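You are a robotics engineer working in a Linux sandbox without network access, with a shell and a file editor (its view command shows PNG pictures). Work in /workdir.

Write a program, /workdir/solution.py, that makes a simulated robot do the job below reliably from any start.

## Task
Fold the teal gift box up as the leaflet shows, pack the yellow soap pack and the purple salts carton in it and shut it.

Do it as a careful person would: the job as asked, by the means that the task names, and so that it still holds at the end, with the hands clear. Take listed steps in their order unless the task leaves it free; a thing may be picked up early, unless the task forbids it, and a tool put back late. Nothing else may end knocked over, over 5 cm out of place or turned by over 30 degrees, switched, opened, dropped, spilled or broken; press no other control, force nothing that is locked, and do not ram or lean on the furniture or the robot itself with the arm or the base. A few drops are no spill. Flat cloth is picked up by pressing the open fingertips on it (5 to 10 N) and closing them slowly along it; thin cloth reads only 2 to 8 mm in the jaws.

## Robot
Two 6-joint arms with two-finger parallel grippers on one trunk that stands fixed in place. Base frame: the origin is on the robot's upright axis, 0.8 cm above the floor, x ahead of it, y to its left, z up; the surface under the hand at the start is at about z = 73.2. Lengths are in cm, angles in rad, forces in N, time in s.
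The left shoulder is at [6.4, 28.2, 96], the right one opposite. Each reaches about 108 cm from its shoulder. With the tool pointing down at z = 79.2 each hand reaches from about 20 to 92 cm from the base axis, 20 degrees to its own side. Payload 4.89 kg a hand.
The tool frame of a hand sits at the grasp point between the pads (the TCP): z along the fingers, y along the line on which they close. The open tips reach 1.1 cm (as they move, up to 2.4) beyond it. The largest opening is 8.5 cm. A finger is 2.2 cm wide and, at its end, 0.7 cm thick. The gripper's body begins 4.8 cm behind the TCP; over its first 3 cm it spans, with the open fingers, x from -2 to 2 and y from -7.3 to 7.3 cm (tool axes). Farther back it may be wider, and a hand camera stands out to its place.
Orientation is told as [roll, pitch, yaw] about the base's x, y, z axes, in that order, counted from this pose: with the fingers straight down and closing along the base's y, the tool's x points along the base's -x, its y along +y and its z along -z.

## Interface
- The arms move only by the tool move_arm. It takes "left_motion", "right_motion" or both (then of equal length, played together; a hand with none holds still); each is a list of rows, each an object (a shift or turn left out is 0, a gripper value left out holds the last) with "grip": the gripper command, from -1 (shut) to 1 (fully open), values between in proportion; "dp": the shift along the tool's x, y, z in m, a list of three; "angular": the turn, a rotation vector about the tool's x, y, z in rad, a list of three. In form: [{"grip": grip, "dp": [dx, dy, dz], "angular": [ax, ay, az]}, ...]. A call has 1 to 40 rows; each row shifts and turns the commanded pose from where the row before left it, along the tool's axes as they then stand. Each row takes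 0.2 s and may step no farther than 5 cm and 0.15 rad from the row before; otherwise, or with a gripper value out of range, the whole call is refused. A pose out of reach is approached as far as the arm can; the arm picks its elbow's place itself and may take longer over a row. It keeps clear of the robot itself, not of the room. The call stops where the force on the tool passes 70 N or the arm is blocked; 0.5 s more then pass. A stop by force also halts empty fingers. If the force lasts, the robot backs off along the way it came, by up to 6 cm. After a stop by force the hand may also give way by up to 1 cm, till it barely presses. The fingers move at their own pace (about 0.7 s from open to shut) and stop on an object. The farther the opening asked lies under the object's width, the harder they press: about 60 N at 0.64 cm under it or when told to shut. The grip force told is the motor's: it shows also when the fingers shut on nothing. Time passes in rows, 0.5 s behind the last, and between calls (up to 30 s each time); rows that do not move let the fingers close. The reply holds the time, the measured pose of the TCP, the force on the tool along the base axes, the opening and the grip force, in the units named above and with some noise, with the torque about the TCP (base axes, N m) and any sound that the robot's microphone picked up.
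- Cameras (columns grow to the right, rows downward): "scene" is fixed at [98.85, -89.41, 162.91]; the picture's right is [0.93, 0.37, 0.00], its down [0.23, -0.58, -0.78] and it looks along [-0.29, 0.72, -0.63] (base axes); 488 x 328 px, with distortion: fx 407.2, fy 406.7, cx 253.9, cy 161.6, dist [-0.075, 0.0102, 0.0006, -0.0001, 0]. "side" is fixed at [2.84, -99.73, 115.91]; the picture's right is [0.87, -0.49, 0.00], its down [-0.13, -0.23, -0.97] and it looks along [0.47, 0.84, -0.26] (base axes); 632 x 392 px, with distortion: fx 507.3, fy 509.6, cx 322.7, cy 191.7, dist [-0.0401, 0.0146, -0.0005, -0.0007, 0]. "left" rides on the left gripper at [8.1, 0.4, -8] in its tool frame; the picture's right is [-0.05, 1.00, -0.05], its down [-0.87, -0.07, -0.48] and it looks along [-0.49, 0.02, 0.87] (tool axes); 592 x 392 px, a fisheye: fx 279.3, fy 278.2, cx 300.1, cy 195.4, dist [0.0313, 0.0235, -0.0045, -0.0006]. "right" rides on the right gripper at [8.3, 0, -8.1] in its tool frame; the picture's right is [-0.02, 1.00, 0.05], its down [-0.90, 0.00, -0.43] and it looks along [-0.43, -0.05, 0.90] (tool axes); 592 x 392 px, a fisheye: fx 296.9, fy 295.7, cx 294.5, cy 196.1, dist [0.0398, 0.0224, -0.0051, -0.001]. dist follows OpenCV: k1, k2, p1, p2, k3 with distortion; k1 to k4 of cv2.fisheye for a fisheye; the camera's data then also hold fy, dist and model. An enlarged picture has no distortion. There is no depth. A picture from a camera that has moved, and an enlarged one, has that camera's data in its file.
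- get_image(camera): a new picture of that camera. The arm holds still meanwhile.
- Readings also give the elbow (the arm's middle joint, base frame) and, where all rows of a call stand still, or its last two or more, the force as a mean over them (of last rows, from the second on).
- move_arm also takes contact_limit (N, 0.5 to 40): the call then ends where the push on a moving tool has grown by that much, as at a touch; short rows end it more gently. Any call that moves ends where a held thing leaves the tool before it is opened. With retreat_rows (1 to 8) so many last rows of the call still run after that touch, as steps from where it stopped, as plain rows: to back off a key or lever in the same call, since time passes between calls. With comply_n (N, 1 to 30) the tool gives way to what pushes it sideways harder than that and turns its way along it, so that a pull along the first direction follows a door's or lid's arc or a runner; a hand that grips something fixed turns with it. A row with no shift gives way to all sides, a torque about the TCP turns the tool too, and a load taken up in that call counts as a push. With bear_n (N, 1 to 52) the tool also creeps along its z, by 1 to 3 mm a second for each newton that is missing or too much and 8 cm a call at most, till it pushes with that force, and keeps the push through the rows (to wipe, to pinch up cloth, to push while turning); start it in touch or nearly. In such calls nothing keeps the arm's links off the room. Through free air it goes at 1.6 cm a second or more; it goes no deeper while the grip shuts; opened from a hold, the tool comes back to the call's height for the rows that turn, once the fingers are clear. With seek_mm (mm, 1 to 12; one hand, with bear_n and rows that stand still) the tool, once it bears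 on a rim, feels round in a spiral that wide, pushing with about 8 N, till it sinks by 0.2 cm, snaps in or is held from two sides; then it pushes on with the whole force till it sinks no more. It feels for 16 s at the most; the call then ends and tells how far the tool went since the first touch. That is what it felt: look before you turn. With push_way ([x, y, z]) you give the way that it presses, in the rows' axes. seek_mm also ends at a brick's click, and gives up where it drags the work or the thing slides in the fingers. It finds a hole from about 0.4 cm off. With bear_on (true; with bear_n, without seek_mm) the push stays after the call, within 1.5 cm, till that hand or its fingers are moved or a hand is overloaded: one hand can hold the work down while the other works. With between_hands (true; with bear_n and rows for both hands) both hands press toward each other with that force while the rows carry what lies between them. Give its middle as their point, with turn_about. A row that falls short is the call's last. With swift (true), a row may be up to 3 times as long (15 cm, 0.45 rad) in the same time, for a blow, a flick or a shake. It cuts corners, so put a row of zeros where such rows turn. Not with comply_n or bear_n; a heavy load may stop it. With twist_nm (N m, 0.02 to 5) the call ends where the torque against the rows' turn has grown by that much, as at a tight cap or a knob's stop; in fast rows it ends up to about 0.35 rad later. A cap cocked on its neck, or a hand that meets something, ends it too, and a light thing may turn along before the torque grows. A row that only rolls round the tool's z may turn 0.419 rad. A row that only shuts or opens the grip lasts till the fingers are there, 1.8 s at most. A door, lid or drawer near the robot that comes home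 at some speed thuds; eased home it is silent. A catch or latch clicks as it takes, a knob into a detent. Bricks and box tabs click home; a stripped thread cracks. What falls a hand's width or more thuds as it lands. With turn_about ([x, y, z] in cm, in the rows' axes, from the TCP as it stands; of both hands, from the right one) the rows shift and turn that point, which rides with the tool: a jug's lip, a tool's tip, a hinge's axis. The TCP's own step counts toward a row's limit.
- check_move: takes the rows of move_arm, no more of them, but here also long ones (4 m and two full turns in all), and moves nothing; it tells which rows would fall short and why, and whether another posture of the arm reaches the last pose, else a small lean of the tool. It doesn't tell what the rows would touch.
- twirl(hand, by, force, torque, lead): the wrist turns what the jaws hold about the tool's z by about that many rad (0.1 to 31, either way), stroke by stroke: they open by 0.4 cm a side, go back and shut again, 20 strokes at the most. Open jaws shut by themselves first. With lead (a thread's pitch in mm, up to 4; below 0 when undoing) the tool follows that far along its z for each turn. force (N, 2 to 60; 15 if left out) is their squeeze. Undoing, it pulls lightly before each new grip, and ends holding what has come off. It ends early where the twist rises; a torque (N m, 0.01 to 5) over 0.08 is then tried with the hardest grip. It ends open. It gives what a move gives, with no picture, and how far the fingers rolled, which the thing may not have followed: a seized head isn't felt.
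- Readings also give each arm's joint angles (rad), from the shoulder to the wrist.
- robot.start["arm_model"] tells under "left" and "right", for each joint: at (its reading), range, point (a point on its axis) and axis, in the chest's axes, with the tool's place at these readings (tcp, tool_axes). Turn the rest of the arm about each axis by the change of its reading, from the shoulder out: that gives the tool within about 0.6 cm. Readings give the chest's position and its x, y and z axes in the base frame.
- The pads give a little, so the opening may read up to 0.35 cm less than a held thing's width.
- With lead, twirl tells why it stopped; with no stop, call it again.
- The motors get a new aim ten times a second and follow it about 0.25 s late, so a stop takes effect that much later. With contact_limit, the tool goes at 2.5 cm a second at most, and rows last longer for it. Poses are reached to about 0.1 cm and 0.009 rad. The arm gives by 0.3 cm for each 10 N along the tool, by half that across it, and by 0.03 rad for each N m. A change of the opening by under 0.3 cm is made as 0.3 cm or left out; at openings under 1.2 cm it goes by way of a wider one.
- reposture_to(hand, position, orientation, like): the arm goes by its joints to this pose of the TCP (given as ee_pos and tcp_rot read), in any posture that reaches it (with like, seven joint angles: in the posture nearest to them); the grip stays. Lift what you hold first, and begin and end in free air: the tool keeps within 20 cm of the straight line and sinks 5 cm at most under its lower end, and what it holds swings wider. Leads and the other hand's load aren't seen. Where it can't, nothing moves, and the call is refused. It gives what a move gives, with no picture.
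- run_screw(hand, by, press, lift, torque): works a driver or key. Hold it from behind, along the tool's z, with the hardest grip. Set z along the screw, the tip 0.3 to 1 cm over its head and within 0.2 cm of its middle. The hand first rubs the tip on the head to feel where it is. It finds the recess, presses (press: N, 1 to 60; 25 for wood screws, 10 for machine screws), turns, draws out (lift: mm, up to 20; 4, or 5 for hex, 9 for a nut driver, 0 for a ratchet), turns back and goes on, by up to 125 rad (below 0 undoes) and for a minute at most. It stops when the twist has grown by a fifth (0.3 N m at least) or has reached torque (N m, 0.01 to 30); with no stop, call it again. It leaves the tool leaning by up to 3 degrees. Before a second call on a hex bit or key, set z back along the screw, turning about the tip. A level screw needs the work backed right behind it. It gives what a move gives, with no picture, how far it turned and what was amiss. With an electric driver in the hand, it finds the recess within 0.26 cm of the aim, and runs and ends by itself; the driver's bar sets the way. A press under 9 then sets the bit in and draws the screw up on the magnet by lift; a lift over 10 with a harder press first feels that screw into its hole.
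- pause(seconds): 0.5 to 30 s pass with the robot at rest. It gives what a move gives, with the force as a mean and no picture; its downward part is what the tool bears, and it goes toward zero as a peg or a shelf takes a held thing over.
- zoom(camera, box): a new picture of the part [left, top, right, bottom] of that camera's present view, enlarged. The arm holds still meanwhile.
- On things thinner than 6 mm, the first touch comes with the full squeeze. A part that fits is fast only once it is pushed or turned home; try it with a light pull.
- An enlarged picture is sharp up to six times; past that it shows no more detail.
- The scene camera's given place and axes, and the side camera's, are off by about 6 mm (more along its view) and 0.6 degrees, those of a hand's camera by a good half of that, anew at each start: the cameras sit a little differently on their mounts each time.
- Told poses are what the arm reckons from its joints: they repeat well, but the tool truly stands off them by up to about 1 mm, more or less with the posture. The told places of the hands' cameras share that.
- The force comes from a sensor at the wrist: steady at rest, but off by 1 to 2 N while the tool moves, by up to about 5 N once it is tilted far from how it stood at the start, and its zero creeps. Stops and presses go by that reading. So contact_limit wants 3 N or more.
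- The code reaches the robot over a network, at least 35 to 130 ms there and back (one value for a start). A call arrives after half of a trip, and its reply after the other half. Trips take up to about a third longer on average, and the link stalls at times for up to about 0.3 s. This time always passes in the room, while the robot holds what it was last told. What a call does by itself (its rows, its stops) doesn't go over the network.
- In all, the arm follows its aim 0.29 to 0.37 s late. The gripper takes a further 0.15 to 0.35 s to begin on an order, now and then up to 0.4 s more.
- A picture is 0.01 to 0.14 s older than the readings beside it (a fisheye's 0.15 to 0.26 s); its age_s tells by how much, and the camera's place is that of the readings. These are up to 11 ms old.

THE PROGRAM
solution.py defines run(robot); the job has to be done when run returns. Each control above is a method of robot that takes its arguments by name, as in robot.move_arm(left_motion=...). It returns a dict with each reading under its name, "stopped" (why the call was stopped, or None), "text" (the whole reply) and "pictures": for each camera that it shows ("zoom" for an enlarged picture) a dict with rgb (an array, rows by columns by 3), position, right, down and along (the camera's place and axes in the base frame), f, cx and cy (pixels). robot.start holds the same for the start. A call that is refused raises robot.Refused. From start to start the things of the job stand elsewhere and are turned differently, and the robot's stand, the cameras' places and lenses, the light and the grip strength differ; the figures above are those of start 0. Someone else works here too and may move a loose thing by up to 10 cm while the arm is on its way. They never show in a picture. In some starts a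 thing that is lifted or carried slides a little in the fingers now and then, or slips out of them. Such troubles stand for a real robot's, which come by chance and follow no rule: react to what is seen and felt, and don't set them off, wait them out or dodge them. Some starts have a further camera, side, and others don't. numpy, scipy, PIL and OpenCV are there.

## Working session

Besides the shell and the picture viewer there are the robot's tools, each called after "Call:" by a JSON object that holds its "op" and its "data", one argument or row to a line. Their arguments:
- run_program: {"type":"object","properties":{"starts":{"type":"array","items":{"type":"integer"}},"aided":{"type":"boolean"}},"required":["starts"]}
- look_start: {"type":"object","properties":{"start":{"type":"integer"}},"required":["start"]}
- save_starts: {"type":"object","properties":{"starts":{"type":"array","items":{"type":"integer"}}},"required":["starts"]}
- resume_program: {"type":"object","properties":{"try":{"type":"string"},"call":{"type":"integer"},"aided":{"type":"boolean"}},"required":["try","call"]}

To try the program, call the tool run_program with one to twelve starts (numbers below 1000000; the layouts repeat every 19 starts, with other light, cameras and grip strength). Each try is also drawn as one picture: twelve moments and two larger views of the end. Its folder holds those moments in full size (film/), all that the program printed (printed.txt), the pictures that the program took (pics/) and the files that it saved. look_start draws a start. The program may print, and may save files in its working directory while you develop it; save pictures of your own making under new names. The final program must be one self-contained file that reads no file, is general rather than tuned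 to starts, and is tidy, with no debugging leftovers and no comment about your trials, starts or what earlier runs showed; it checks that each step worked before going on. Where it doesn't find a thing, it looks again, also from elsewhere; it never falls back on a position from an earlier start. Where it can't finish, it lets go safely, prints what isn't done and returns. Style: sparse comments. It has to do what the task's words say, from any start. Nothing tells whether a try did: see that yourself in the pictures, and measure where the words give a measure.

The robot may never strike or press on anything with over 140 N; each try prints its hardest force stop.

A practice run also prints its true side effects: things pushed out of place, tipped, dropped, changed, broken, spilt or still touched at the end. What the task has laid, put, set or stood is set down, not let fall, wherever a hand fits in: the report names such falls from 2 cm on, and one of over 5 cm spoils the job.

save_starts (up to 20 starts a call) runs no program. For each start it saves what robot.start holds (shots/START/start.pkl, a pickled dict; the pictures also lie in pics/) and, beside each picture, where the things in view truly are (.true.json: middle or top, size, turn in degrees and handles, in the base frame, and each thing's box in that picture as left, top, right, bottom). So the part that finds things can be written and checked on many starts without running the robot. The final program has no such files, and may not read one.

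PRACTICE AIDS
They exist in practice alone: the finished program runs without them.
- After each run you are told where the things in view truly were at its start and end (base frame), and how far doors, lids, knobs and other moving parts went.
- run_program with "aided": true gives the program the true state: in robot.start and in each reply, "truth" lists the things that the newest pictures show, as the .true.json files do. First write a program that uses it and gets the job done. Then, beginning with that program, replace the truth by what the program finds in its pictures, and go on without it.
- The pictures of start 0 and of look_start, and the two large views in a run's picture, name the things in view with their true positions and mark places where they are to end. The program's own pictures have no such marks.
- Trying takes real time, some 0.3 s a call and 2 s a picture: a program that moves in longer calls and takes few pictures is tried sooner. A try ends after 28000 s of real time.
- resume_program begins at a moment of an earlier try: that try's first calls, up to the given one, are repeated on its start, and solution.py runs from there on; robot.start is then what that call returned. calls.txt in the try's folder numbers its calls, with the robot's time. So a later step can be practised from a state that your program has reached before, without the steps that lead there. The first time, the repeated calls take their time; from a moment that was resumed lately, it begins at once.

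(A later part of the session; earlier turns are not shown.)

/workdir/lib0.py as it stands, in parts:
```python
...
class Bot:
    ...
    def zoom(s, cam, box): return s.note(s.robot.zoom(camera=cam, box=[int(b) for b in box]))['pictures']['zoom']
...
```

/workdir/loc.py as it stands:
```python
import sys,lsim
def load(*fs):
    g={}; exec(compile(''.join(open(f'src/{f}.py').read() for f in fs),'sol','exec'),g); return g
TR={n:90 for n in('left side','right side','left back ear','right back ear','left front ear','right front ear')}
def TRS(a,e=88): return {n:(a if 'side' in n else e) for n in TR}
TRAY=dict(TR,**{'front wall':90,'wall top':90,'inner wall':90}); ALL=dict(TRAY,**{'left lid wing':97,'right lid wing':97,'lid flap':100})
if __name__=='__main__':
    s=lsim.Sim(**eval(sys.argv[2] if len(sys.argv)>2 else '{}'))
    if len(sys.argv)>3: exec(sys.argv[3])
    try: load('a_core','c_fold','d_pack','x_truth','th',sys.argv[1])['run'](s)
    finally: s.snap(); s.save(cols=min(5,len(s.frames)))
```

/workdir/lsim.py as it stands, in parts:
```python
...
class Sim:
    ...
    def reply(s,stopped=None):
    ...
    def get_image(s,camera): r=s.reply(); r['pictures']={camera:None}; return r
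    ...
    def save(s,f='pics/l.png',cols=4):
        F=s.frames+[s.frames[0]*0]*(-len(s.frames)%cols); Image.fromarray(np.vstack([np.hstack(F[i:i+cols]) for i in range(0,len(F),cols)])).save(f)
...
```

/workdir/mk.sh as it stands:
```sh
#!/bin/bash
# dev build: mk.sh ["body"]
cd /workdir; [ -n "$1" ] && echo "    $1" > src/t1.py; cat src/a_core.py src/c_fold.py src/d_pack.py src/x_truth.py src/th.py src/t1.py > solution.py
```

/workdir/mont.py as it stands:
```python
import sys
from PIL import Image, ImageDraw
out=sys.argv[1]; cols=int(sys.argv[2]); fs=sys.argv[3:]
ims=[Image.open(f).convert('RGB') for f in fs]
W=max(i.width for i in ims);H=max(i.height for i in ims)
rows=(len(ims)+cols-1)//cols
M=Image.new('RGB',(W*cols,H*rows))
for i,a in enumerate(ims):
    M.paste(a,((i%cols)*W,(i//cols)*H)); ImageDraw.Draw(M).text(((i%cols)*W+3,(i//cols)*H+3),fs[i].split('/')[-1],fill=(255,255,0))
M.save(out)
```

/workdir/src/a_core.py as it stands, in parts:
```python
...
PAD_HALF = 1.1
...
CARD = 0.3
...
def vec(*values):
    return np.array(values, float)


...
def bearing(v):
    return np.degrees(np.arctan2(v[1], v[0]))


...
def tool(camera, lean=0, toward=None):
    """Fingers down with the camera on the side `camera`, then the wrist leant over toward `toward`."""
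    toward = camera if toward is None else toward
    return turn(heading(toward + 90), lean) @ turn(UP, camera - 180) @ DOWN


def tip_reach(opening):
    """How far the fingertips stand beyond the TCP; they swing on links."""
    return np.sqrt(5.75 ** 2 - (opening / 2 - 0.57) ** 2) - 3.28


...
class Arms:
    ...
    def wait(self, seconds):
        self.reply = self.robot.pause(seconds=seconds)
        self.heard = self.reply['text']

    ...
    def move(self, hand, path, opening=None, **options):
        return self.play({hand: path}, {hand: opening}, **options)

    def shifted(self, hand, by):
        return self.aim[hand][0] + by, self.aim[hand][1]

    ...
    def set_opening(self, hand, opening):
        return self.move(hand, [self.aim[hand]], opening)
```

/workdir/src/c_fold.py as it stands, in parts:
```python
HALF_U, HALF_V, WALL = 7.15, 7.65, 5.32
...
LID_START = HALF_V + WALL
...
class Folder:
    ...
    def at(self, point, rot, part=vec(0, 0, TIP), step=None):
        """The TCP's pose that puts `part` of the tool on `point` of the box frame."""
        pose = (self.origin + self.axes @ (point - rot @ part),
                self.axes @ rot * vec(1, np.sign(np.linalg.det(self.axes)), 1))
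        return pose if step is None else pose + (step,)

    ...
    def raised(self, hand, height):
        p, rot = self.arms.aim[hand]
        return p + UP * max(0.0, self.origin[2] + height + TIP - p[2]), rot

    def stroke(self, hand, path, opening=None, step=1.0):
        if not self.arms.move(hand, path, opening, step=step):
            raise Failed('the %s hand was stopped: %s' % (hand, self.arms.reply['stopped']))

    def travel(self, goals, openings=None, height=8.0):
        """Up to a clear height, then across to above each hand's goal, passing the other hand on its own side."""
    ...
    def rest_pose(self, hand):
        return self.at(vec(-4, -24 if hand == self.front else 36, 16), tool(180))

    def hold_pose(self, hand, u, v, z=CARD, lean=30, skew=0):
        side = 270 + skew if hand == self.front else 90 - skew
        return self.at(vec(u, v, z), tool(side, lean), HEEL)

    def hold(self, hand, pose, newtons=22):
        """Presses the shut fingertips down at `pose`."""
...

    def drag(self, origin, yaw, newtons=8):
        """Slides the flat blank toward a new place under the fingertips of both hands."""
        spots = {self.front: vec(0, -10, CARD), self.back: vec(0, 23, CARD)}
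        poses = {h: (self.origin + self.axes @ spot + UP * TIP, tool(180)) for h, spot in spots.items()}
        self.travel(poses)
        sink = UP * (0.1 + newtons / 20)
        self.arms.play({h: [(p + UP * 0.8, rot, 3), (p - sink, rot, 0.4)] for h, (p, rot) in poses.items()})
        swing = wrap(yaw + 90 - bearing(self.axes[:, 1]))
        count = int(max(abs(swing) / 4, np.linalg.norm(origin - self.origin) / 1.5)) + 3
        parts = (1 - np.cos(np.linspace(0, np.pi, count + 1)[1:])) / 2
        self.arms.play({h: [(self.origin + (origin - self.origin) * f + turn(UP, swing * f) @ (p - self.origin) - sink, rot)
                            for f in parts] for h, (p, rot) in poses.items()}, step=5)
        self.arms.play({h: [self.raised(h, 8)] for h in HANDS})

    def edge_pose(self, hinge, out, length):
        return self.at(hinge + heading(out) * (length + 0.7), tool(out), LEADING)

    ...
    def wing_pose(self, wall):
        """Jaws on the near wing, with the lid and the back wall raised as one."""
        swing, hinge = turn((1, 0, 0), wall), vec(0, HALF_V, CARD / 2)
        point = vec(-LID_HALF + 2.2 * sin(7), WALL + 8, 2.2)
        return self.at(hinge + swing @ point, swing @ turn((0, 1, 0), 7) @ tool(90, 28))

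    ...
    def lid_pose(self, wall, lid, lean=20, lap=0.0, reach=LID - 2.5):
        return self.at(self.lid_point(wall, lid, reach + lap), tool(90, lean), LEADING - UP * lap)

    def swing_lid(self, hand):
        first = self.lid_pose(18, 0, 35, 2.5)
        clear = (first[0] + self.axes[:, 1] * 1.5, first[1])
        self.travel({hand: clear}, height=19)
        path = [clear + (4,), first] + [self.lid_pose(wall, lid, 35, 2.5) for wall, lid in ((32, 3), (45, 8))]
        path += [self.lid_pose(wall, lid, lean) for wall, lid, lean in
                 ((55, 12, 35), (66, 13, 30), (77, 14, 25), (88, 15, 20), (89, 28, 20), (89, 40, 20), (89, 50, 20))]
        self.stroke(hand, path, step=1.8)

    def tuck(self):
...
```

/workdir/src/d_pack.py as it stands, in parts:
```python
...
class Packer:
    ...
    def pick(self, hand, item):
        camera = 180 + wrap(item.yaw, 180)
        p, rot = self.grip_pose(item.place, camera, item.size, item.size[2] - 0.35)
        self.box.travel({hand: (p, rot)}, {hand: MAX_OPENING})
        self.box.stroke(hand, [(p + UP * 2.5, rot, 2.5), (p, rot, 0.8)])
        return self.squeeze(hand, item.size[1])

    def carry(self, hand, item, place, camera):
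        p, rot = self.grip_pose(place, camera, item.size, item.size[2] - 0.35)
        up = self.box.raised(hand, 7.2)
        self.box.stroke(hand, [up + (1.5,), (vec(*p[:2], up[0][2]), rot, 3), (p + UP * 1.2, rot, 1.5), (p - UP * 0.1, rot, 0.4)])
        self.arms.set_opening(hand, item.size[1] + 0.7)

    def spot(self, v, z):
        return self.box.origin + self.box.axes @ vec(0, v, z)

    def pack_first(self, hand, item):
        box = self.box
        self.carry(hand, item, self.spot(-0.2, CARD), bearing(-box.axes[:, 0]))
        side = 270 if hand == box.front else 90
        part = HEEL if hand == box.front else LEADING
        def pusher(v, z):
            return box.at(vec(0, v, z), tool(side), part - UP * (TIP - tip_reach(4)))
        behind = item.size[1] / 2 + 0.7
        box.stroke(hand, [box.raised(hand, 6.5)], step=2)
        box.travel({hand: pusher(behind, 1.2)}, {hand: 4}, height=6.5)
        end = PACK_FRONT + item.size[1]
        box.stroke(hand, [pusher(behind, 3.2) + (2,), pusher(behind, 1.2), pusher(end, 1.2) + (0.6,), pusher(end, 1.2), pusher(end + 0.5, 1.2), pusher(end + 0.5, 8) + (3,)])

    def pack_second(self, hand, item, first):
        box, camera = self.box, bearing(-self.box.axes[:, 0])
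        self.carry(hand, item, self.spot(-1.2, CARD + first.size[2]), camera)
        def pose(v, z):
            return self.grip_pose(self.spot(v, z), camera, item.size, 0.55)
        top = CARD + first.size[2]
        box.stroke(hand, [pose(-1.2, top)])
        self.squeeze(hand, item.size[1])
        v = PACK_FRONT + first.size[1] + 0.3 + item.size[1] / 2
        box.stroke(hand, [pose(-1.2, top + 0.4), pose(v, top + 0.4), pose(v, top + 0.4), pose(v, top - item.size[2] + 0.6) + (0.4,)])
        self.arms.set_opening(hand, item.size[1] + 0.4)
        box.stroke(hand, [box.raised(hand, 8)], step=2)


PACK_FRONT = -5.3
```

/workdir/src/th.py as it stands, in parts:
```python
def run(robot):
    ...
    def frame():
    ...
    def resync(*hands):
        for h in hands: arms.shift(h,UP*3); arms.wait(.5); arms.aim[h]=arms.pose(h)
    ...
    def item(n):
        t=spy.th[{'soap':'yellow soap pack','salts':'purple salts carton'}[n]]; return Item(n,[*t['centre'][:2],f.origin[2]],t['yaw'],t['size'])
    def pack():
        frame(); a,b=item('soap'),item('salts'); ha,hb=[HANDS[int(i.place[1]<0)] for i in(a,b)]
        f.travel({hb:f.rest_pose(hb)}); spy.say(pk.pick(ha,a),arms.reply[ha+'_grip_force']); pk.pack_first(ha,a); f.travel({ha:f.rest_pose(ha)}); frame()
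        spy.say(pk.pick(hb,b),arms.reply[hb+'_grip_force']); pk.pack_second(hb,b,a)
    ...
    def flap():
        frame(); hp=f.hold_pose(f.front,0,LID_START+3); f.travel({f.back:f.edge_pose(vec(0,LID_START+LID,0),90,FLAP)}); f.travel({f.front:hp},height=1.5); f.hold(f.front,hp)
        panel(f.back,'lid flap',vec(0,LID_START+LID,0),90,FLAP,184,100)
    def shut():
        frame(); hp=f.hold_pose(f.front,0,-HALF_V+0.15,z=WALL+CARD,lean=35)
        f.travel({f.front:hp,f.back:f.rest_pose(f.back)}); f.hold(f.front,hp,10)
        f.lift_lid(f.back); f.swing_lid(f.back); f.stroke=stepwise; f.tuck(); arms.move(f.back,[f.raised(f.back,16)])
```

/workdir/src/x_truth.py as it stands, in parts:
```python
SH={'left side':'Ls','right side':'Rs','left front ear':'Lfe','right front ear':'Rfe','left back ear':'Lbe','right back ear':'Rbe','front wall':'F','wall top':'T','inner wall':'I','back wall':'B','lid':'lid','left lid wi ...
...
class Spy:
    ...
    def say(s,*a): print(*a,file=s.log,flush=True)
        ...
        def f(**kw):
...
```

View /workdir/pics/m.png

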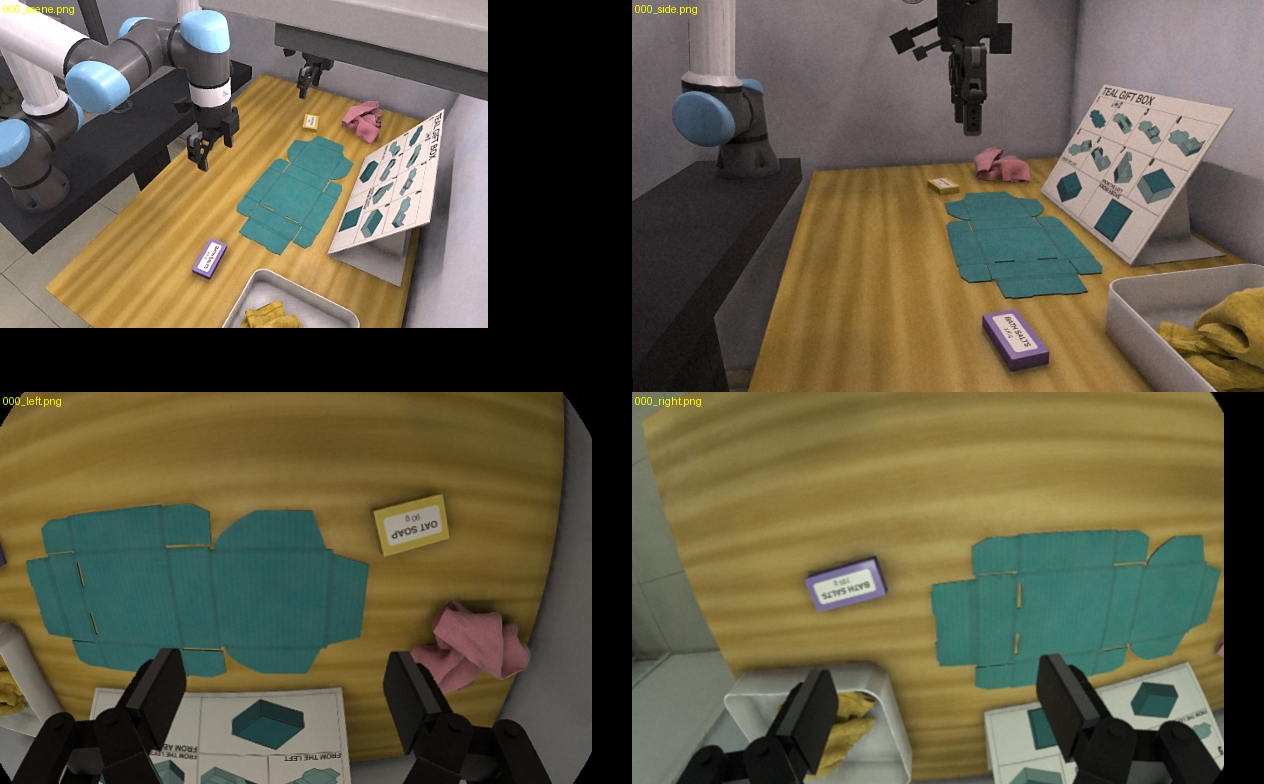

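```bash
cd /workdir && python3 - <<'E'
import re
s=open('src/d_pack.py').read()
a=s.index('    def pack_first'); b=s.index('    def pack_second')
s=s[:a]+'''    def pack_first(self, hand, item):
        box = self.box
        self.carry(hand, item, self.spot(-0.2, CARD), bearing(-box.axes[:, 0]))
        box.stroke(hand, [box.raised(hand, 8)], step=2)

        def pusher(v, z):
            return box.at(vec(0, v, z), tool(270), vec(PAD_HALF, 0, tip_reach(4)))
        behind, end = item.size[1] / 2 + 0.7, PACK_FRONT + item.size[1]
        held = box.hold_pose(box.back, 0, LID_START + 5)
        box.travel({box.front: pusher(behind, 1.2), box.back: held}, {box.front: 4, box.back: 0})
        box.hold(box.back, held, 10)
        box.stroke(box.front, [pusher(behind, 3.2) + (2,), pusher(behind, 1.2), pusher(end, 1.2) + (0.6,), pusher(end, 1.2), pusher(end + 0.5, 1.2), pusher(end + 0.5, 8) + (3,)])

'''+s[b:]
open('src/d_pack.py','w').write(s)
s=open('src/c_fold.py').read()
a=s.index('    def drag'); b=s.index('    def edge_pose')
s=s[:a]+s[b:]
open('src/c_fold.py','w').write(s)
E
./mk.sh "pack(); shut()"; python3 loc.py t1 "dict(angles=ALL)" | cut -c1-260
```

```text
1 travel t=2 Ls=90 Rs=90 Lfe=90 Rfe=90 Lbe=90 Rbe=90 F=90 T=90 I=90 Lw=97 Rw=97 fl=100 box=58.0,-6.0,0 soap=60.0,42.0,75.4,20 salts=60.0,-42.0,75.3,60  ~ L front ear/wall top 8, R front ear/wall top 8
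2 travel t=4 Ls=91 Rs=91  ~ L front ear/wall top 7, R front ear/wall top 7
3 pick t=6  ~ L front ear/wall top 6, R front ear/wall top 6
4 squeeze t=7 w=5.8  ~ L front ear/wall top 6, R front ear/wall top 6, yellow soap pack/L_pad 28
True 14.039938527729646
5 carry t=14 soap=58.0,-6.2,75.7,0 w=5.8  ~ L front ear/wall top 6, R front ear/wall top 6, yellow soap pack/L_pad 28, base/yellow soap pack 6
6 carry t=14 w=6.5  ~ base/yellow soap pack 1, L front ear/wall top 5, R front ear/wall top 5
7 pack_first t=16 w=6.5  ~ base/yellow soap pack 1, L front ear/wall top 5, R front ear/wall top 5
8 travel t=19 w=4.0  ~ base/yellow soap pack 1, L front ear/wall top 5, R front ear/wall top 5
9 hold t=20 box=58.0,-6.0,-0 soap=58.0,-6.2,75.7,-0 lF=-0,0,11  ~ base/yellow soap pack 1, L front ear/wall top 5, R front ear/wall top 5
10 pack_first t=24 soap=58.0,-8.4,75.7,-0 w=4.0  ~ base/yellow soap pack 2, L front ear/wall top 5, R front ear/wall top 5, yellow soap pack/R_pad 1
11 travel t=26  ~ base/yellow soap pack 1, L front ear/wall top 5, R front ear/wall top 5
12 travel t=29  ~ base/yellow soap pack 1, L front ear/wall top 5, R front ear/wall top 5
13 pick t=31  ~ base/yellow soap pack 1, L front ear/wall top 5, R front ear/wall top 5
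14 squeeze t=32 w=5.0  ~ base/yellow soap pack 1, L front ear/wall top 5, R front ear/wall top 5, purple salts carton/R_pad 28
True 14.039959671754616
15 carry t=37 salts=58.0,-7.2,77.7,-0 w=5.0  ~ base/yellow soap pack 8, L front ear/wall top 5, R front ear/wall top 5, purple salts carton/R_pad 28, purple salts carton/yellow soap pack 7
16 carry t=38 w=5.7  ~ base/yellow soap pack 2, L front ear/wall top 5, R front ear/wall top 5, purple salts carton/yellow soap pack 1
17 pack_second t=39 w=5.7  ~ base/yellow soap pack 2, L front ear/wall top 5, R front ear/wall top 5, purple salts carton/yellow soap pack 1
18 squeeze t=40 w=5.0  ~ base/yellow soap pack 2, L front ear/wall top 5, R front ear/wall top 5, purple salts carton/yellow soap pack 1, purple salts carton/R_pad 28
19 pack_second t=43 salts=58.0,-2.7,76.3,-0 w=5.0  ~ base/yellow soap pack 1, L front ear/wall top 5, R front ear/wall top 5, purple salts carton/R_pad 28
20 pack_second t=44 salts=58.0,-2.7,75.7,-0 w=5.4  ~ base/yellow soap pack 1, base/purple salts carton 1, L front ear/wall top 5, R front ear/wall top 5
21 pack_second t=45 w=5.4  ~ base/yellow soap pack 1, base/purple salts carton 1, L front ear/wall top 5, R front ear/wall top 5
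22 travel t=47  ~ base/yellow soap pack 1, base/purple salts carton 1, L front ear/wall top 5, R front ear/wall top 5
23 hold t=48 rF=-0,-0,10  ~ base/yellow soap pack 1, base/purple salts carton 1, L front ear/wall top 6, R front ear/wall top 6, wall top/R_pad 15
24 travel t=51 w=3.5  ~ base/yellow soap pack 1, base/purple salts carton 1, L front ear/wall top 6, R front ear/wall top 6, wall top/R_pad 10
25 lift_lid t=52 w=3.5  ~ base/yellow soap pack 1, base/purple salts carton 1, L front ear/wall top 6, R front ear/wall top 6, wall top/R_pad 10
26 lift_lid t=53 w=0.29  ~ base/yellow soap pack 1, base/purple salts carton 1, L front ear/wall top 6, R front ear/wall top 6, wall top/R_pad 10, L lid wing/L_pad 54
27 lift_lid t=56 B=30 lid=1 salts=58.0,-2.8,75.7,-0 w=0.29  ~ base/yellow soap pack 1, base/purple salts carton 1, L side/wall top 1, L front ear/wall top 7, R front ear/wall top 7, wall top/R_pad 12, L lid wing/L_pad 58
28 lift_lid t=57 B=23 lid=-1 w=3.0  ~ base/yellow soap pack 1, base/purple salts carton 1, L front ear/wall top 7, R front ear/wall top 7, wall top/R_pad 10
29 lift_lid t=58 w=3.0  ~ base/yellow soap pack 1, base/purple salts carton 1, L front ear/wall top 7, R front ear/wall top 7, wall top/R_pad 10
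30 travel t=60  ~ base/yellow soap pack 1, base/purple salts carton 1, L front ear/wall top 7, R front ear/wall top 7, wall top/R_pad 10
31 swing_lid t=67 B=90 lid=48 box=58.0,-6.1,-0  ~ base/yellow soap pack 1, base/purple salts carton 1, L front ear/wall top 7, R front ear/wall top 7, wall top/R_pad 10, lid/L_folb 1, lid/L_pad 1, back wall/L back ear 1, back wall/R back ear 1
32 stepwise t=68 soap=57.9,-8.5,75.7,-0  ~ base/yellow soap pack 1, base/purple salts carton 1, L front ear/wall top 6, R front ear/wall top 6, lid/L_pad 1
33 stepwise t=69 box=57.9,-6.1,-0  ~ base/yellow soap pack 1, base/purple salts carton 1, L front ear/wall top 6, R front ear/wall top 6, lid/L_pad 1
34 stepwise t=70 lid=58 salts=57.9,-2.8,75.7,-0  ~ base/yellow soap pack 1, base/purple salts carton 1, back wall/L back ear 1, L front ear/wall top 6, back wall/R back ear 1, R front ear/wall top 6, lid/L_pad 1
35 stepwise t=71 lid=66  ~ base/yellow soap pack 1, base/purple salts carton 1, back wall/L back ear 1, L front ear/wall top 6, back wall/R back ear 1, R front ear/wall top 6, lid/L_pad 1
36 stepwise t=73 fl=109 box=57.9,-6.2,-0 salts=57.9,-2.9,75.7,-0  ~ base/yellow soap pack 1, base/purple salts carton 1, L front ear/wall top 6, R front ear/wall top 6, lid/L_pad 1, lid flap/R_pad 1
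37 stepwise t=74 lid=76 fl=119 box=57.8,-6.2,-0 soap=57.8,-8.5,75.7,-0 lF=-1,2,4  ~ base/yellow soap pack 1, base/purple salts carton 1, L front ear/wall top 6, R front ear/wall top 6, lid/L_pad 5, lid flap/R_pad 3 GAP(2.8, 'L_pada', 'R_pada')
38 stepwise t=76 fl=100 soap=57.8,-8.6,75.7,-0 salts=57.8,-2.9,75.7,-0  ~ base/yellow soap pack 1, base/purple salts carton 1, L front ear/wall top 6, R front ear/wall top 6, lid/L_pad 1
39 stepwise t=77 lid=90 !! sound: a click  ~ base/yellow soap pack 1, base/purple salts carton 1, back wall/L back ear 1, L front ear/wall top 6, back wall/R back ear 1, R front ear/wall top 6, lid/L_pad 2
40 stepwise t=78 lid=93 box=57.7,-6.2,-0 soap=57.7,-8.6,75.7,-0 lF=-2,1,4  ~ base/yellow soap pack 1, base/purple salts carton 1, back wall/L back ear 3, L front ear/wall top 6, back wall/R back ear 3, R front ear/wall top 6, L back ear/lid 11, lid/R back ear 
41 stepwise t=79 box=57.6,-6.2,-1 soap=57.6,-8.6,75.7,-0 salts=57.7,-2.9,75.7,-0 lF=-5,0,16  ~ base/L lid wing 5, base/R lid wing 5, base/purple salts carton 2, back wall/L back ear 4, L back ear/lid 11, L front ear/wall top 6, back wall/R back ear 4, lid/R ba
42 stepwise t=80 box=57.4,-6.2,-1 soap=57.4,-8.6,75.7,-0 salts=57.5,-2.9,75.7,-0 lF=-9,-0,28  ~ base/L lid wing 11, base/R lid wing 11, base/yellow soap pack 1, base/purple salts carton 1, back wall/L back ear 4, L back ear/lid 11, L front ear/wall top 6, back
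43 shut t=82 lid=90 box=57.4,-6.2,-0 soap=57.5,-8.6,75.7,-0  ~ base/yellow soap pack 1, base/purple salts carton 1, L front ear/wall top 6, R front ear/wall top 6
```

```bash
cd /workdir && cat > src/t1.py <<'E'
    resync('right'); frame()
    f.travel({f.front:f.rest_pose(f.front)})
    a=item('soap'); spy.say(pk.pick('left',a),arms.reply['left_grip_force']); pk.carry('left',a,vec(42,20,74.4),180); arms.move('left',[f.raised('left',10)])
    flap()
    f.travel({f.front:f.at(vec(4,-8,20),tool(180)),f.back:f.at(vec(4,22,20),tool(180))},{'left':8.5,'right':8.5}); arms.wait(.5); spy.get_image(camera='right'); spy.get_image(camera='left'); spy.get_image(camera='scene')
    pack(); shut()
    f.travel({f.front:f.at(vec(4,-14,20),tool(180)),f.back:f.at(vec(4,12,20),tool(180))},{'left':8.5,'right':8.5}); arms.wait(5); spy.get_image(camera='right'); spy.get_image(camera='left'); spy.get_image(camera='scene')
E
./mk.sh; python3 loc.py t1 "dict(box=(59.5,0,1),items=((55,37.6,-71),(58,-28,30)),angles=dict(ALL,**{'lid flap':0}))" | cut -c1-100 | grep -E "bend|UNRE|GAP|click|Err" ; python3 loc.py t1 "dict(box=(59.5,0,1),items=((55,37.6,-71),(58,-28,30)),angles=dict(ALL,**{'lid flap':0}))" | grep -oE "^[0-9]+ [a-z_]+|UNRE.*|GAP.*|SING.*" | grep -B1 -E "UNRE|GAP|SING"
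```

```text
16 bend t=36 box=59.3,1.2,1 lF=-0,-1,6  ~ L front ear/wall top 5, R front ear/wall top 5, lid flap/L
17 bend t=43 lF=-0,-1,6 rF=0,0,21  ~ L front ear/wall top 5, R front ear/wall top 5, lid/L_pad 6 GAP
18 bend t=45 box=59.3,1.2,2  ~ L front ear/wall top 5, R front ear/wall top 5, lid/L_pad 6 GAP(3.9, 
16 bend
GAP(3.9, 'L_blk', 'R_blk')
17 bend
GAP(3.9, 'L_blk', 'R_blk')
18 bend
GAP(3.9, 'L_blk', 'R_blk')
--
60 stepwise
GAP(2.5, 'L_pada', 'R_pada')
```

```bash
cd /workdir && python3 loc.py t1 "dict(box=(59.5,0,1),items=((55,37.6,-71),(58,-28,30)),angles=dict(ALL,**{'lid flap':0}))" | sed -e 's/[LR] front ear\/wall top [0-9]*,* *//g' | sed -n 1,22p | cut -c1-200
```

```text
1 resync t=1 Ls=90 Rs=90 Lfe=90 Rfe=90 Lbe=90 Rbe=90 F=90 T=89 I=90 Lw=97 Rw=97 box=59.5,0.0,1 soap=55.0,37.6,75.4,-71 salts=58.0,-28.0,75.3,30  ~ 
2 resync t=1  ~ 
3 travel t=4 Ls=91 Rs=91 T=90  ~ 
4 travel t=6  ~ 
5 pick t=8  ~ 
6 squeeze t=9 w=5.8  ~ yellow soap pack/L_pad 28
True 14.039939872094578
7 carry t=14 soap=42.0,20.0,75.4,-0 w=5.8  ~ yellow soap pack/L_pad 28
8 carry t=14 w=6.5  ~ 
9 run t=16 w=6.5  ~ 
10 travel t=18  ~ 
11 travel t=21 box=59.1,1.2,1  ~ L side/wall top 3, inner wall/L side 2, 
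12 hold t=23 rF=0,0,21  ~ 
13 travel t=24 box=59.2,1.2,1  ~ 
14 lift_edge t=26 lF=-0,4,7  ~ lid flap/L_pad 11
15 lift_edge t=30  ~ lid flap/L_pad 7
off -0.22
16 bend t=36 box=59.3,1.2,1 lF=-0,-1,6  ~ lid flap/L_pad 14 GAP(3.9, 'L_blk', 'R_blk')
17 bend t=43 lF=-0,-1,6 rF=0,0,21  ~ lid/L_pad 6 GAP(3.9, 'L_blk', 'R_blk')
18 bend t=45 box=59.3,1.2,2  ~ lid/L_pad 6 GAP(3.9, 'L_blk', 'R_blk')
19 travel t=47  ~ 
20 run t=48  ~ 
```

```bash
cd /workdir && sed -i 's/f.travel({f.front:hp},height=1.5); f.hold(f.front,hp)$/f.travel({f.front:hp}); f.hold(f.front,hp)/' src/th.py && ./mk.sh && python3 loc.py t1 "dict(box=(59.5,0,1),items=((55,37.6,-71),(58,-28,30)),angles=dict(ALL,**{'lid flap':0}))" | sed -e 's/[LR] front ear\/wall top [0-9]*,* *//g' | sed -n 11,20p | cut -c1-200
```

```text
10 travel t=18  ~ 
11 travel t=21  ~ 
12 hold t=23 rF=0,-0,21  ~ 
13 travel t=24  ~ 
14 lift_edge t=27 box=59.5,-0.1,1 lF=-0,9,1  ~ table/L_pad 4, lid flap/L_pad 11
15 lift_edge t=30 fl=40 box=59.5,-0.4,1 lF=-3,8,4  ~ table/L_pad 1, lid flap/L_pad 10
off 0.07
16 bend t=36 fl=177 box=59.3,-0.5,1 lF=-1,-3,7  ~ lid flap/L_pad 10 GAP(3.9, 'L_blk', 'R_blk')
17 bend t=43 lF=-1,-3,7 rF=-2,-1,21  ~ lid flap/L_pad 6 GAP(3.9, 'L_blk', 'R_blk')
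18 bend t=45 fl=104 box=59.2,-0.5,1  ~ lid flap/L_pad 5 GAP(3.9, 'L_blk', 'R_blk')
```

Call:
{"op": "resume_program", "data": {
  "try": "019_start17",
  "call": 99,
  "aided": true
}}

```text
start 17: the program ran to its end; ended at 462 s after 73 calls; force stops 0; side effects: none; picture: runs/020_start17/film.png
truly, at the start (base frame, cm): teal gift box middle [65.7, 1.5, 74.5], turned 0.0 degrees; yellow soap pack middle [55.1, 37.6, 75.3], turned -71.0 degrees; teal gift box inside top [65.7, 1.7, 74.7], turned 0.0 degrees; purple salts carton middle [57.9, -28.4, 75.3], turned -80.0 degrees; teal gift box left lid wing middle [56.9, 21.9, 74.5], turned to 0.0 degrees (shut 90.0, open 0.0); teal gift box lid middle [65.6, 21.6, 74.5], turned to 0.0 degrees (shut 90.0, open 0.0); teal gift box lid flap middle [65.6, 30.9, 74.5], turned to 0.0 degrees (shut 90.0, open 0.0); teal gift box left back ear middle [55.9, 11.7, 74.5], turned to 0.0 degrees (shut 90.0, open 0.0); teal gift box back wall middle [65.7, 11.8, 74.5], turned to -0.0 degrees (shut 90.0, open 0.0); teal gift box left front ear middle [56.0, -8.8, 74.5], turned to -0.0 degrees (shut 90.0, open 0.0); teal gift box right lid wing middle [74.3, 22.0, 74.5], turned to 0.0 degrees (shut 90.0, open 0.0); teal gift box inner wall middle [65.8, -14.8, 74.5], turned to 0.0 degrees (shut 90.0, open 0.0); teal gift box wall top middle [65.8, -11.8, 74.5], turned to -0.0 degrees (shut 90.0, open 0.0); teal gift box front wall middle [65.8, -8.8, 74.5], turned to -0.0 degrees (shut 90.0, open 0.0); teal gift box right back ear middle [75.5, 11.8, 74.5], turned to 0.0 degrees (shut 90.0, open 0.0); teal gift box left side middle [55.9, 1.4, 74.5], turned to -0.0 degrees (shut 90.0, open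 0.0)
truly, at the end (base frame, cm): teal gift box middle [59.6, -0.6, 74.5], turned 1.0 degrees; yellow soap pack middle [59.6, -3.3, 75.6], turned 1.0 degrees; teal gift box inside top [59.6, -0.4, 74.7], turned 1.0 degrees; purple salts carton middle [59.7, 2.3, 75.6], turned 1.0 degrees; teal gift box wall top middle [59.7, -7.9, 79.8], turned to 91.1 degrees (shut 90.0, open 0.0); teal gift box right lid wing middle [65.6, 19.5, 78.9], turned to 98.5 degrees (shut 90.0, open 0.0); teal gift box right back ear middle [63.7, 6.9, 77.2], turned to 88.4 degrees (shut 90.0, open 0.0); teal gift box front wall middle [59.8, -8.2, 77.2], turned to 89.5 degrees (shut 90.0, open 0.0); teal gift box inner wall middle [59.7, -7.5, 77.2], turned to 88.1 degrees (shut 90.0, open 0.0); teal gift box lid middle [59.2, 19.3, 76.9], turned to -6.0 degrees (shut 90.0, open 0.0); teal gift box left back ear middle [55.2, 6.9, 77.2], turned to 85.8 degrees (shut 90.0, open 0.0); teal gift box left front ear middle [55.5, -8.0, 77.2], turned to 89.6 degrees (shut 90.0, open 0.0); teal gift box back wall middle [59.4, 9.7, 75.2], turned to 14.3 degrees (shut 90.0, open 0.0); teal gift box left lid wing middle [52.7, 19.2, 78.9], turned to 96.2 degrees (shut 90.0, open 0.0); teal gift box lid flap middle [59.0, 25.6, 80.0], turned to 102.9 degrees (shut 90.0, open 0.0); teal gift box right side middle [66.8, -0.4, 77.2], turned to 89.5 degrees (shut 90.0, open 0.0)
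truly, parts that move: teal gift box left lid wing turns from 90 (shut) to 0 (open) degrees: 0 at the start, 0 to 165 on the way, 96.2 at the end; teal gift box lid turns from 90 (shut) to 0 (open) degrees: 0 at the start, -6 to 0 on the way, -6 at the end; teal gift box lid flap turns from 90 (shut) to 0 (open) degrees: 0 at the start, 0 to 172 on the way, 102.9 at the end; teal gift box left back ear turns from 90 (shut) to 0 (open) degrees: 0 at the start, 0 to 85.9 on the way, 85.8 at the end; teal gift box back wall turns from 90 (shut) to 0 (open) degrees: -0 at the start, -1.7 to 14.3 on the way, 14.3 at the end; teal gift box left front ear turns from 90 (shut) to 0 (open) degrees: -0 at the start, -0 to 91.1 on the way, 89.6 at the end; teal gift box right lid wing turns from 90 (shut) to 0 (open) degrees: 0 at the start, 0 to 165.9 on the way, 98.5 at the end; teal gift box inner wall turns from 90 (shut) to 0 (open) degrees: 0 at the start, 0 to 122.8 on the way, 88.1 at the end
```

```bash
cd /workdir && cut -c1-200 runs/020_start17/log.txt; ls runs/020_start17/pics runs/020_start17/film
```

```text
1 resync t=299 Ls=90 Rs=90 Rfe=90 Lbe=86 Rbe=88 T=91 I=88 Lw=98 Rw=99 box=59.4,-0.2,1 soap=55.1,37.6,75.3,-71 salts=57.9,-28.4,75.3,-80
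2 resync t=300
3 travel t=303 Lfe=90 F=90
4 travel t=306
5 pick t=308
6 squeeze t=310 w=5.43
True 17.6
7 carry t=315 soap=41.9,19.9,75.3,-1 w=5.43
8 carry t=316 w=6.09
9 run t=318 w=6.09
10 travel t=321
11 travel t=325
12 hold t=327 rF=-5,-3,22
13 travel t=328
14 lift_edge t=331 box=59.5,-0.3,1 lF=-0,14,2
15 lift_edge t=335 fl=47 lF=-1,9,5
off 0.3
16 bend t=341 fl=172 lF=-4,3,15
17 bend t=348 lF=-2,3,15 rF=-3,-4,21
18 bend t=351 fl=103
19 travel t=354
20 run t=355
24 travel t=358
25 travel t=360
26 pick t=362
27 squeeze t=364 w=5.43
True 17.8
28 carry t=369 soap=59.4,-0.6,75.6,1 w=5.43
29 carry t=370 w=6.09
30 pack_first t=372 w=6.09
31 travel t=376 w=3.99
32 hold t=377 lF=-3,0,11
33 pack_first t=382 soap=59.5,-3.0,75.6,1 w=3.99
34 travel t=385
35 travel t=388
36 pick t=390
37 squeeze t=392 salts=58.0,-28.4,75.3,-80 w=4.95
38 squeeze t=393 salts=58.0,-28.4,75.4,-80 w=4.77
True 14.4
39 carry t=399 salts=59.7,-1.5,77.5,1 w=4.77
40 carry t=400 w=5.73
41 pack_second t=401 w=5.76
42 squeeze t=403 w=4.89
43 squeeze t=404 w=4.77
44 pack_second t=407 salts=59.6,2.5,76.2,1 w=4.77
45 pack_second t=409 salts=59.6,2.6,75.6,1 w=5.43
46 pack_second t=411 w=5.43
47 travel t=414
48 hold t=415 rF=-3,0,12
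49 travel t=418 w=3.48
50 lift_lid t=419 w=3.48
51 lift_lid t=421 Lw=97 w=0.27
52 lift_lid t=425 lid=-1 Lw=96 Rw=98 soap=59.6,-3.0,75.6,1 salts=59.7,2.5,75.7,1 lF=1,-3,-2 w=0.27
53 lift_lid t=426 salts=59.7,2.5,75.6,1 w=3.0
54 lift_lid t=428 w=3.0
55 travel t=429
56 swing_lid t=436 Lfe=91 Rfe=91 B=14 box=59.6,-0.6,1 soap=59.6,-3.3,75.6,1 salts=59.8,2.3,75.6,1
57 stepwise t=438 Lfe=90 Rfe=90 salts=59.7,2.3,75.6,1
58 stepwise t=439
59 stepwise t=440 lid=-6
60 stepwise t=442
61 stepwise t=444
62 stepwise t=445
63 stepwise t=447
64 stepwise t=448
65 stepwise t=450
66 stepwise t=451
67 stepwise t=452
68 shut t=454
69 travel t=456
70 run t=462
runs/020_start17/film:
00_205s.png
01_216s.png
02_241s.png
03_258s.png
04_288s.png
05_306s.png
06_349s.png
07_355s.png
08_399s.png
09_421s.png
10_462s.png
11_462s.png

runs/020_start17/pics:
160_right.json
160_right.png
161_left.json
161_left.png
162_scene.json
162_scene.png
214_right.json
214_right.png
215_left.json
215_left.png
216_scene.json
216_scene.png
```

```bash
cd /workdir && python3 -c "
from PIL import Image
im=Image.open('runs/020_start17/film/09_421s.png'); print(im.size)
"; python3 mont.py pics/m.png 2 runs/020_start17/film/09_421s.png runs/020_start17/pics/160_right.png; cat runs/020_start17/printed.txt | head
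```

```text
(640, 400)
```

View /workdir/pics/m.png

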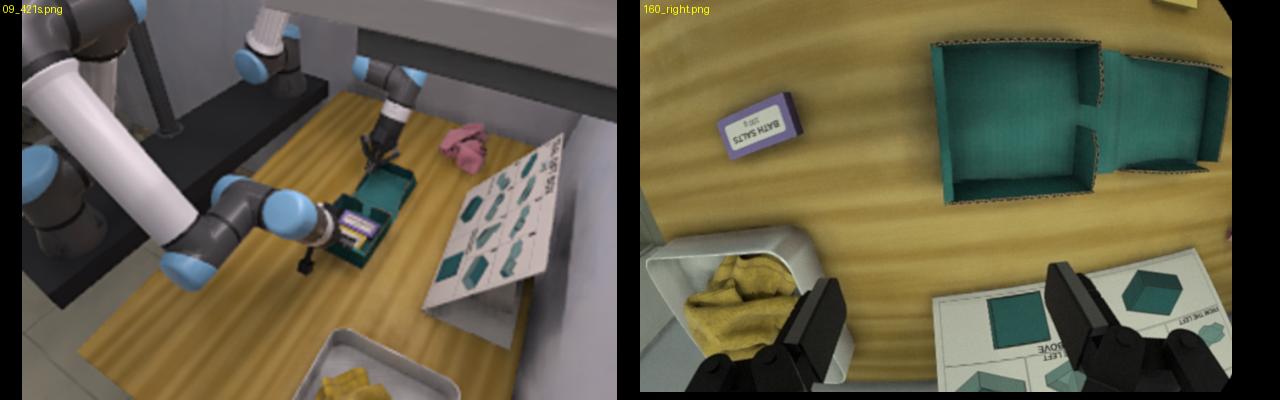

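```bash
cd /workdir && grep -E " (41[0-9]|42[0-9])\." runs/020_start17/calls.txt; cat > src/t1.py <<'E'
    from_side=lambda: spy.zoom(camera='side',box=[230,150,470,300])
    frame(); hp=f.hold_pose(f.front,0,-HALF_V+0.15,z=WALL+CARD,lean=35)
    f.travel({f.front:hp,f.back:f.rest_pose(f.back)}); f.hold(f.front,hp,10)
    h=f.back; grasp=f.wing_pose(0); f.travel({h:grasp},{h:3.5}); f.stroke(h,[grasp],step=2); arms.set_opening(h,0); from_side()
    for ws in ((3,10),(18,26),(34,42),(50,58,62),(62,62),(54,46,38,31)):
        f.stroke(h,[f.wing_pose(w) for w in ws],step=2.5); from_side(); spy.say(sorted(SH[k] for k in SH if any(t['name'].endswith('box '+k) for t in arms.reply['truth'])))
    arms.set_opening(h,3); from_side(); arms.wait(1)
    f.stroke(h,[arms.shifted(h,-arms.aim[h][1][:,2]*6)],step=2); from_side(); arms.wait(3); from_side()
E
./mk.sh
```

```text
145 410.6 s move_arm
146 413.6 s move_arm
147 415.1 s move_arm
148 417.9 s move_arm
149 419.2 s move_arm
150 421.0 s move_arm
151 424.9 s move_arm
152 426.2 s move_arm
153 427.6 s move_arm
154 429.3 s move_arm
```

Call:
{"op": "resume_program", "data": {
  "try": "020_start17",
  "call": 145,
  "aided": true
}}

```text
start 17: the program ran to its end; ended at 438 s after 25 calls; force stops 0; side effects: gift roll is still touched; picture: runs/021_start17/film.png
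truly, at the start (base frame, cm): teal gift box middle [65.7, 1.5, 74.5], turned 0.0 degrees; yellow soap pack middle [55.1, 37.6, 75.3], turned -71.0 degrees; teal gift box inside top [65.7, 1.7, 74.7], turned 0.0 degrees; purple salts carton middle [57.9, -28.4, 75.3], turned -80.0 degrees; teal gift box left lid wing middle [56.9, 21.9, 74.5], turned to 0.0 degrees (shut 90.0, open 0.0); teal gift box lid middle [65.6, 21.6, 74.5], turned to 0.0 degrees (shut 90.0, open 0.0); teal gift box lid flap middle [65.6, 30.9, 74.5], turned to 0.0 degrees (shut 90.0, open 0.0); teal gift box left back ear middle [55.9, 11.7, 74.5], turned to 0.0 degrees (shut 90.0, open 0.0); teal gift box back wall middle [65.7, 11.8, 74.5], turned to -0.0 degrees (shut 90.0, open 0.0); teal gift box left front ear middle [56.0, -8.8, 74.5], turned to -0.0 degrees (shut 90.0, open 0.0); teal gift box right lid wing middle [74.3, 22.0, 74.5], turned to 0.0 degrees (shut 90.0, open 0.0); teal gift box inner wall middle [65.8, -14.8, 74.5], turned to 0.0 degrees (shut 90.0, open 0.0); teal gift box wall top middle [65.8, -11.8, 74.5], turned to -0.0 degrees (shut 90.0, open 0.0); teal gift box front wall middle [65.8, -8.8, 74.5], turned to -0.0 degrees (shut 90.0, open 0.0); teal gift box right back ear middle [75.5, 11.8, 74.5], turned to 0.0 degrees (shut 90.0, open 0.0); teal gift box left side middle [55.9, 1.4, 74.5], turned to -0.0 degrees (shut 90.0, open 0.0)
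truly, at the end (base frame, cm): teal gift box middle [59.6, -0.5, 74.5], turned 1.0 degrees; yellow soap pack middle [59.6, -3.1, 75.6], turned 1.0 degrees; teal gift box inside top [59.6, -0.3, 74.7], turned 1.0 degrees; purple salts carton middle [59.7, 2.5, 75.6], turned 1.0 degrees; teal gift box wall top middle [59.7, -7.8, 79.8], turned to 91.1 degrees (shut 90.0, open 0.0); teal gift box front wall middle [59.7, -8.1, 77.2], turned to 89.5 degrees (shut 90.0, open 0.0); teal gift box inner wall middle [59.7, -7.4, 77.2], turned to 88.1 degrees (shut 90.0, open 0.0); teal gift box left lid wing middle [52.7, 18.3, 81.0], turned to 96.5 degrees (shut 90.0, open 0.0); teal gift box left side middle [52.4, -0.6, 77.2], turned to 89.5 degrees (shut 90.0, open 0.0); teal gift box right side middle [66.7, -0.3, 77.2], turned to 89.5 degrees (shut 90.0, open 0.0); teal gift box lid flap middle [59.0, 24.3, 83.4], turned to 102.8 degrees (shut 90.0, open 0.0); teal gift box lid middle [59.1, 18.8, 79.0], turned to -0.4 degrees (shut 90.0, open 0.0); teal gift box right lid wing middle [65.5, 18.6, 81.0], turned to 98.5 degrees (shut 90.0, open 0.0); teal gift box right back ear middle [63.6, 7.0, 77.2], turned to 88.4 degrees (shut 90.0, open 0.0); teal gift box left back ear middle [55.1, 7.0, 77.2], turned to 85.9 degrees (shut 90.0, open 0.0); teal gift box back wall middle [59.3, 9.7, 75.5], turned to 21.2 degrees (shut 90.0, open 0.0)
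truly, parts that move: teal gift box left lid wing turns from 90 (shut) to 0 (open) degrees: 0 at the start, 0 to 98.1 on the way, 96.5 at the end; teal gift box lid turns from 90 (shut) to 0 (open) degrees: 0 at the start, -0.4 to 4.1 on the way, -0.4 at the end; teal gift box lid flap turns from 90 (shut) to 0 (open) degrees: 0 at the start, 0 to 172 on the way, 102.8 at the end; teal gift box left back ear turns from 90 (shut) to 0 (open) degrees: 0 at the start, 0 to 87.6 on the way, 85.9 at the end; teal gift box back wall turns from 90 (shut) to 0 (open) degrees: -0 at the start, -0 to 60.1 on the way, 21.2 at the end; teal gift box left front ear turns from 90 (shut) to 0 (open) degrees: -0 at the start, -0 to -0 on the way, -0 at the end; teal gift box right lid wing turns from 90 (shut) to 0 (open) degrees: 0 at the start, 0 to 98.6 on the way, 98.5 at the end; teal gift box inner wall turns from 90 (shut) to 0 (open) degrees: 0 at the start, 0 to 88.1 on the way, 88.1 at the end
```

```bash
cd /workdir; cut -c1-200 runs/021_start17/log.txt; python3 - <<'E'
from PIL import Image
import glob
fs=sorted(glob.glob('runs/021_start17/pics/*zoom*.png')); print(len(fs))
ims=[Image.open(f).resize((300,186)) for f in fs]
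M=Image.new('RGB',(1200,186*3))
for i,a in enumerate(ims): M.paste(a,(i%4*300,i//4*186))
M.save('pics/m.png')
E
```

```text
1 travel t=414 Ls=90 Rs=90 Lbe=86 Rbe=88 F=90 T=91 I=88 Lw=98 Rw=99 fl=103 box=59.5,-0.3,1 soap=59.5,-3.0,75.6,1 salts=59.6,2.6,75.6,1
2 hold t=415 rF=-3,0,13
3 travel t=418 w=3.48
4 run t=419 w=3.48
5 run t=421 Lw=97 w=0.27
7 run t=422 B=9 lid=2 salts=59.6,2.6,75.7,1 w=0.27
['B', 'F', 'I', 'Lbe', 'Ls', 'Lw', 'Rbe', 'Rs', 'Rw', 'T', 'fl', 'lid']
9 run t=424 B=22 lid=4 box=59.5,-0.3,1 TILT1 soap=59.5,-3.0,75.7,1 TILT1 salts=59.6,2.6,75.8,1 TILT1 lF=-1,4,-2 w=0.27
['B', 'F', 'I', 'Lbe', 'Ls', 'Lw', 'Rbe', 'Rs', 'Rw', 'T', 'fl', 'lid']
11 run t=425 B=40 lid=2 box=59.5,-0.3,1 soap=59.5,-3.0,75.6,1 salts=59.7,2.6,75.7,1 lF=-1,3,-1 w=0.27
['B', 'F', 'I', 'Lbe', 'Ls', 'Lw', 'Rbe', 'Rs', 'Rw', 'T', 'fl', 'lid']
13 run t=426 Lbe=88 F=89 B=60 Rw=98 box=59.5,-0.3,2 salts=59.6,2.5,75.7,2 lF=-2,2,-1 w=0.27
['B', 'F', 'I', 'Lbe', 'Ls', 'Lw', 'Rbe', 'Rs', 'Rw', 'T', 'fl', 'lid']
15 run t=428 F=90 salts=59.7,2.5,75.7,2 lF=-2,2,-1 w=0.27
['B', 'F', 'I', 'Lbe', 'Ls', 'Lw', 'Rbe', 'Rs', 'Rw', 'T', 'fl', 'lid']
17 run t=429 Lbe=86 B=30 lid=1 box=59.6,-0.5,1 soap=59.6,-3.1,75.6,1 salts=59.7,2.5,75.7,1 lF=0,-4,-3 w=0.27
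['B', 'F', 'I', 'Lbe', 'Ls', 'Lw', 'Rbe', 'Rs', 'Rw', 'T', 'fl', 'lid']
19 run t=431 B=21 lid=0 Lw=96 salts=59.7,2.5,75.6,1 w=3.0
21 run t=432 rF=-0,0,12
22 run t=434 w=3.0
24 run t=438 rF=-0,-0,11
10
```

View /workdir/pics/m.png

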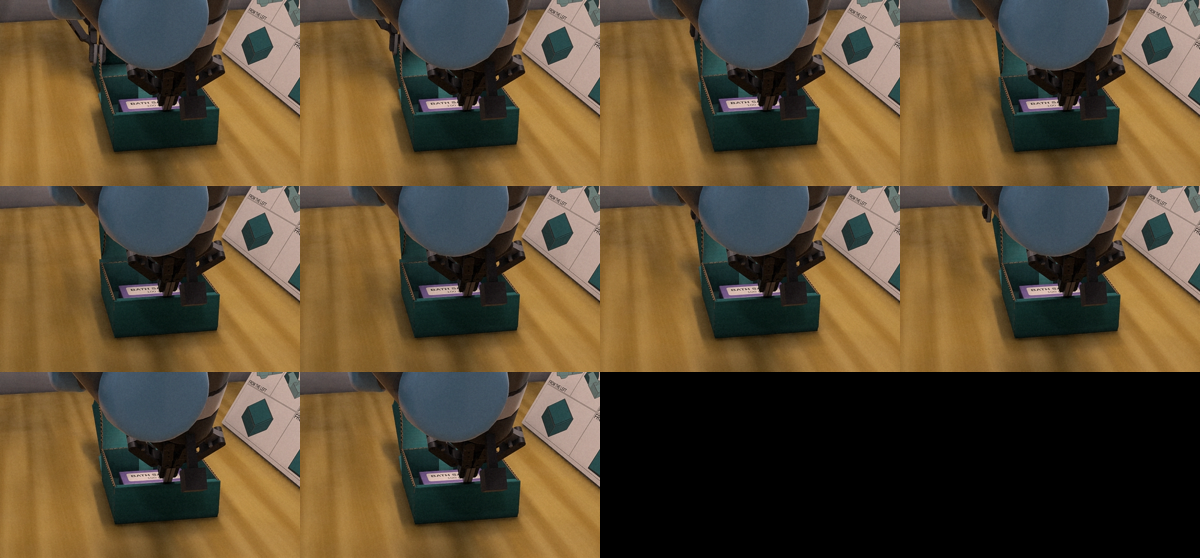

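```bash
cd /workdir && python3 - <<'E'
s=open('src/c_fold.py').read()
s=s.replace('''        first = self.lid_pose(18, 0, 35, 2.5)
        clear = (first[0] + self.axes[:, 1] * 1.5, first[1])''','''        first = self.lid_pose(8, 0, 35, 2.5)
        clear = (first[0] + self.axes[:, 1] * 3, first[1])''')
s=s.replace("path = [clear + (4,), first] + [self.lid_pose(wall, lid, 35, 2.5) for wall, lid in ((32, 3), (45, 8))]","path = [clear + (2.5,), first] + [self.lid_pose(wall, lid, 35, 2.5) for wall, lid in ((20, 0), (32, 3), (45, 8))]")
s=s.replace("first = self.lid_pose(8, 0, 35, 2.5)","first = self.lid_pose(12, 0, 35, 2.5)")
open('src/c_fold.py','w').write(s)
E
tail -3 runs/021_start17/calls.txt
cat > src/t1.py <<'E'
    frame(); Z=lambda:spy.zoom(camera='scene',box=[205,140,335,227])
    resync('right'); hp=f.hold_pose(f.front,0,-HALF_V+0.15,z=WALL+CARD,lean=35); f.hold(f.front,hp,10)
    def sw(hand,path,opening=None,step=1.0):
        for p in path: arms.move(hand,[p],opening,step=step)
        Z()
    Z(); f.stroke=sw; f.swing_lid(f.back); f.tuck(); arms.move(f.back,[f.raised(f.back,16)]); Z(); arms.wait(10); Z()
E
./mk.sh
```

```text
168 433.9 s zoom
169 437.6 s pause
170 437.7 s zoom
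```

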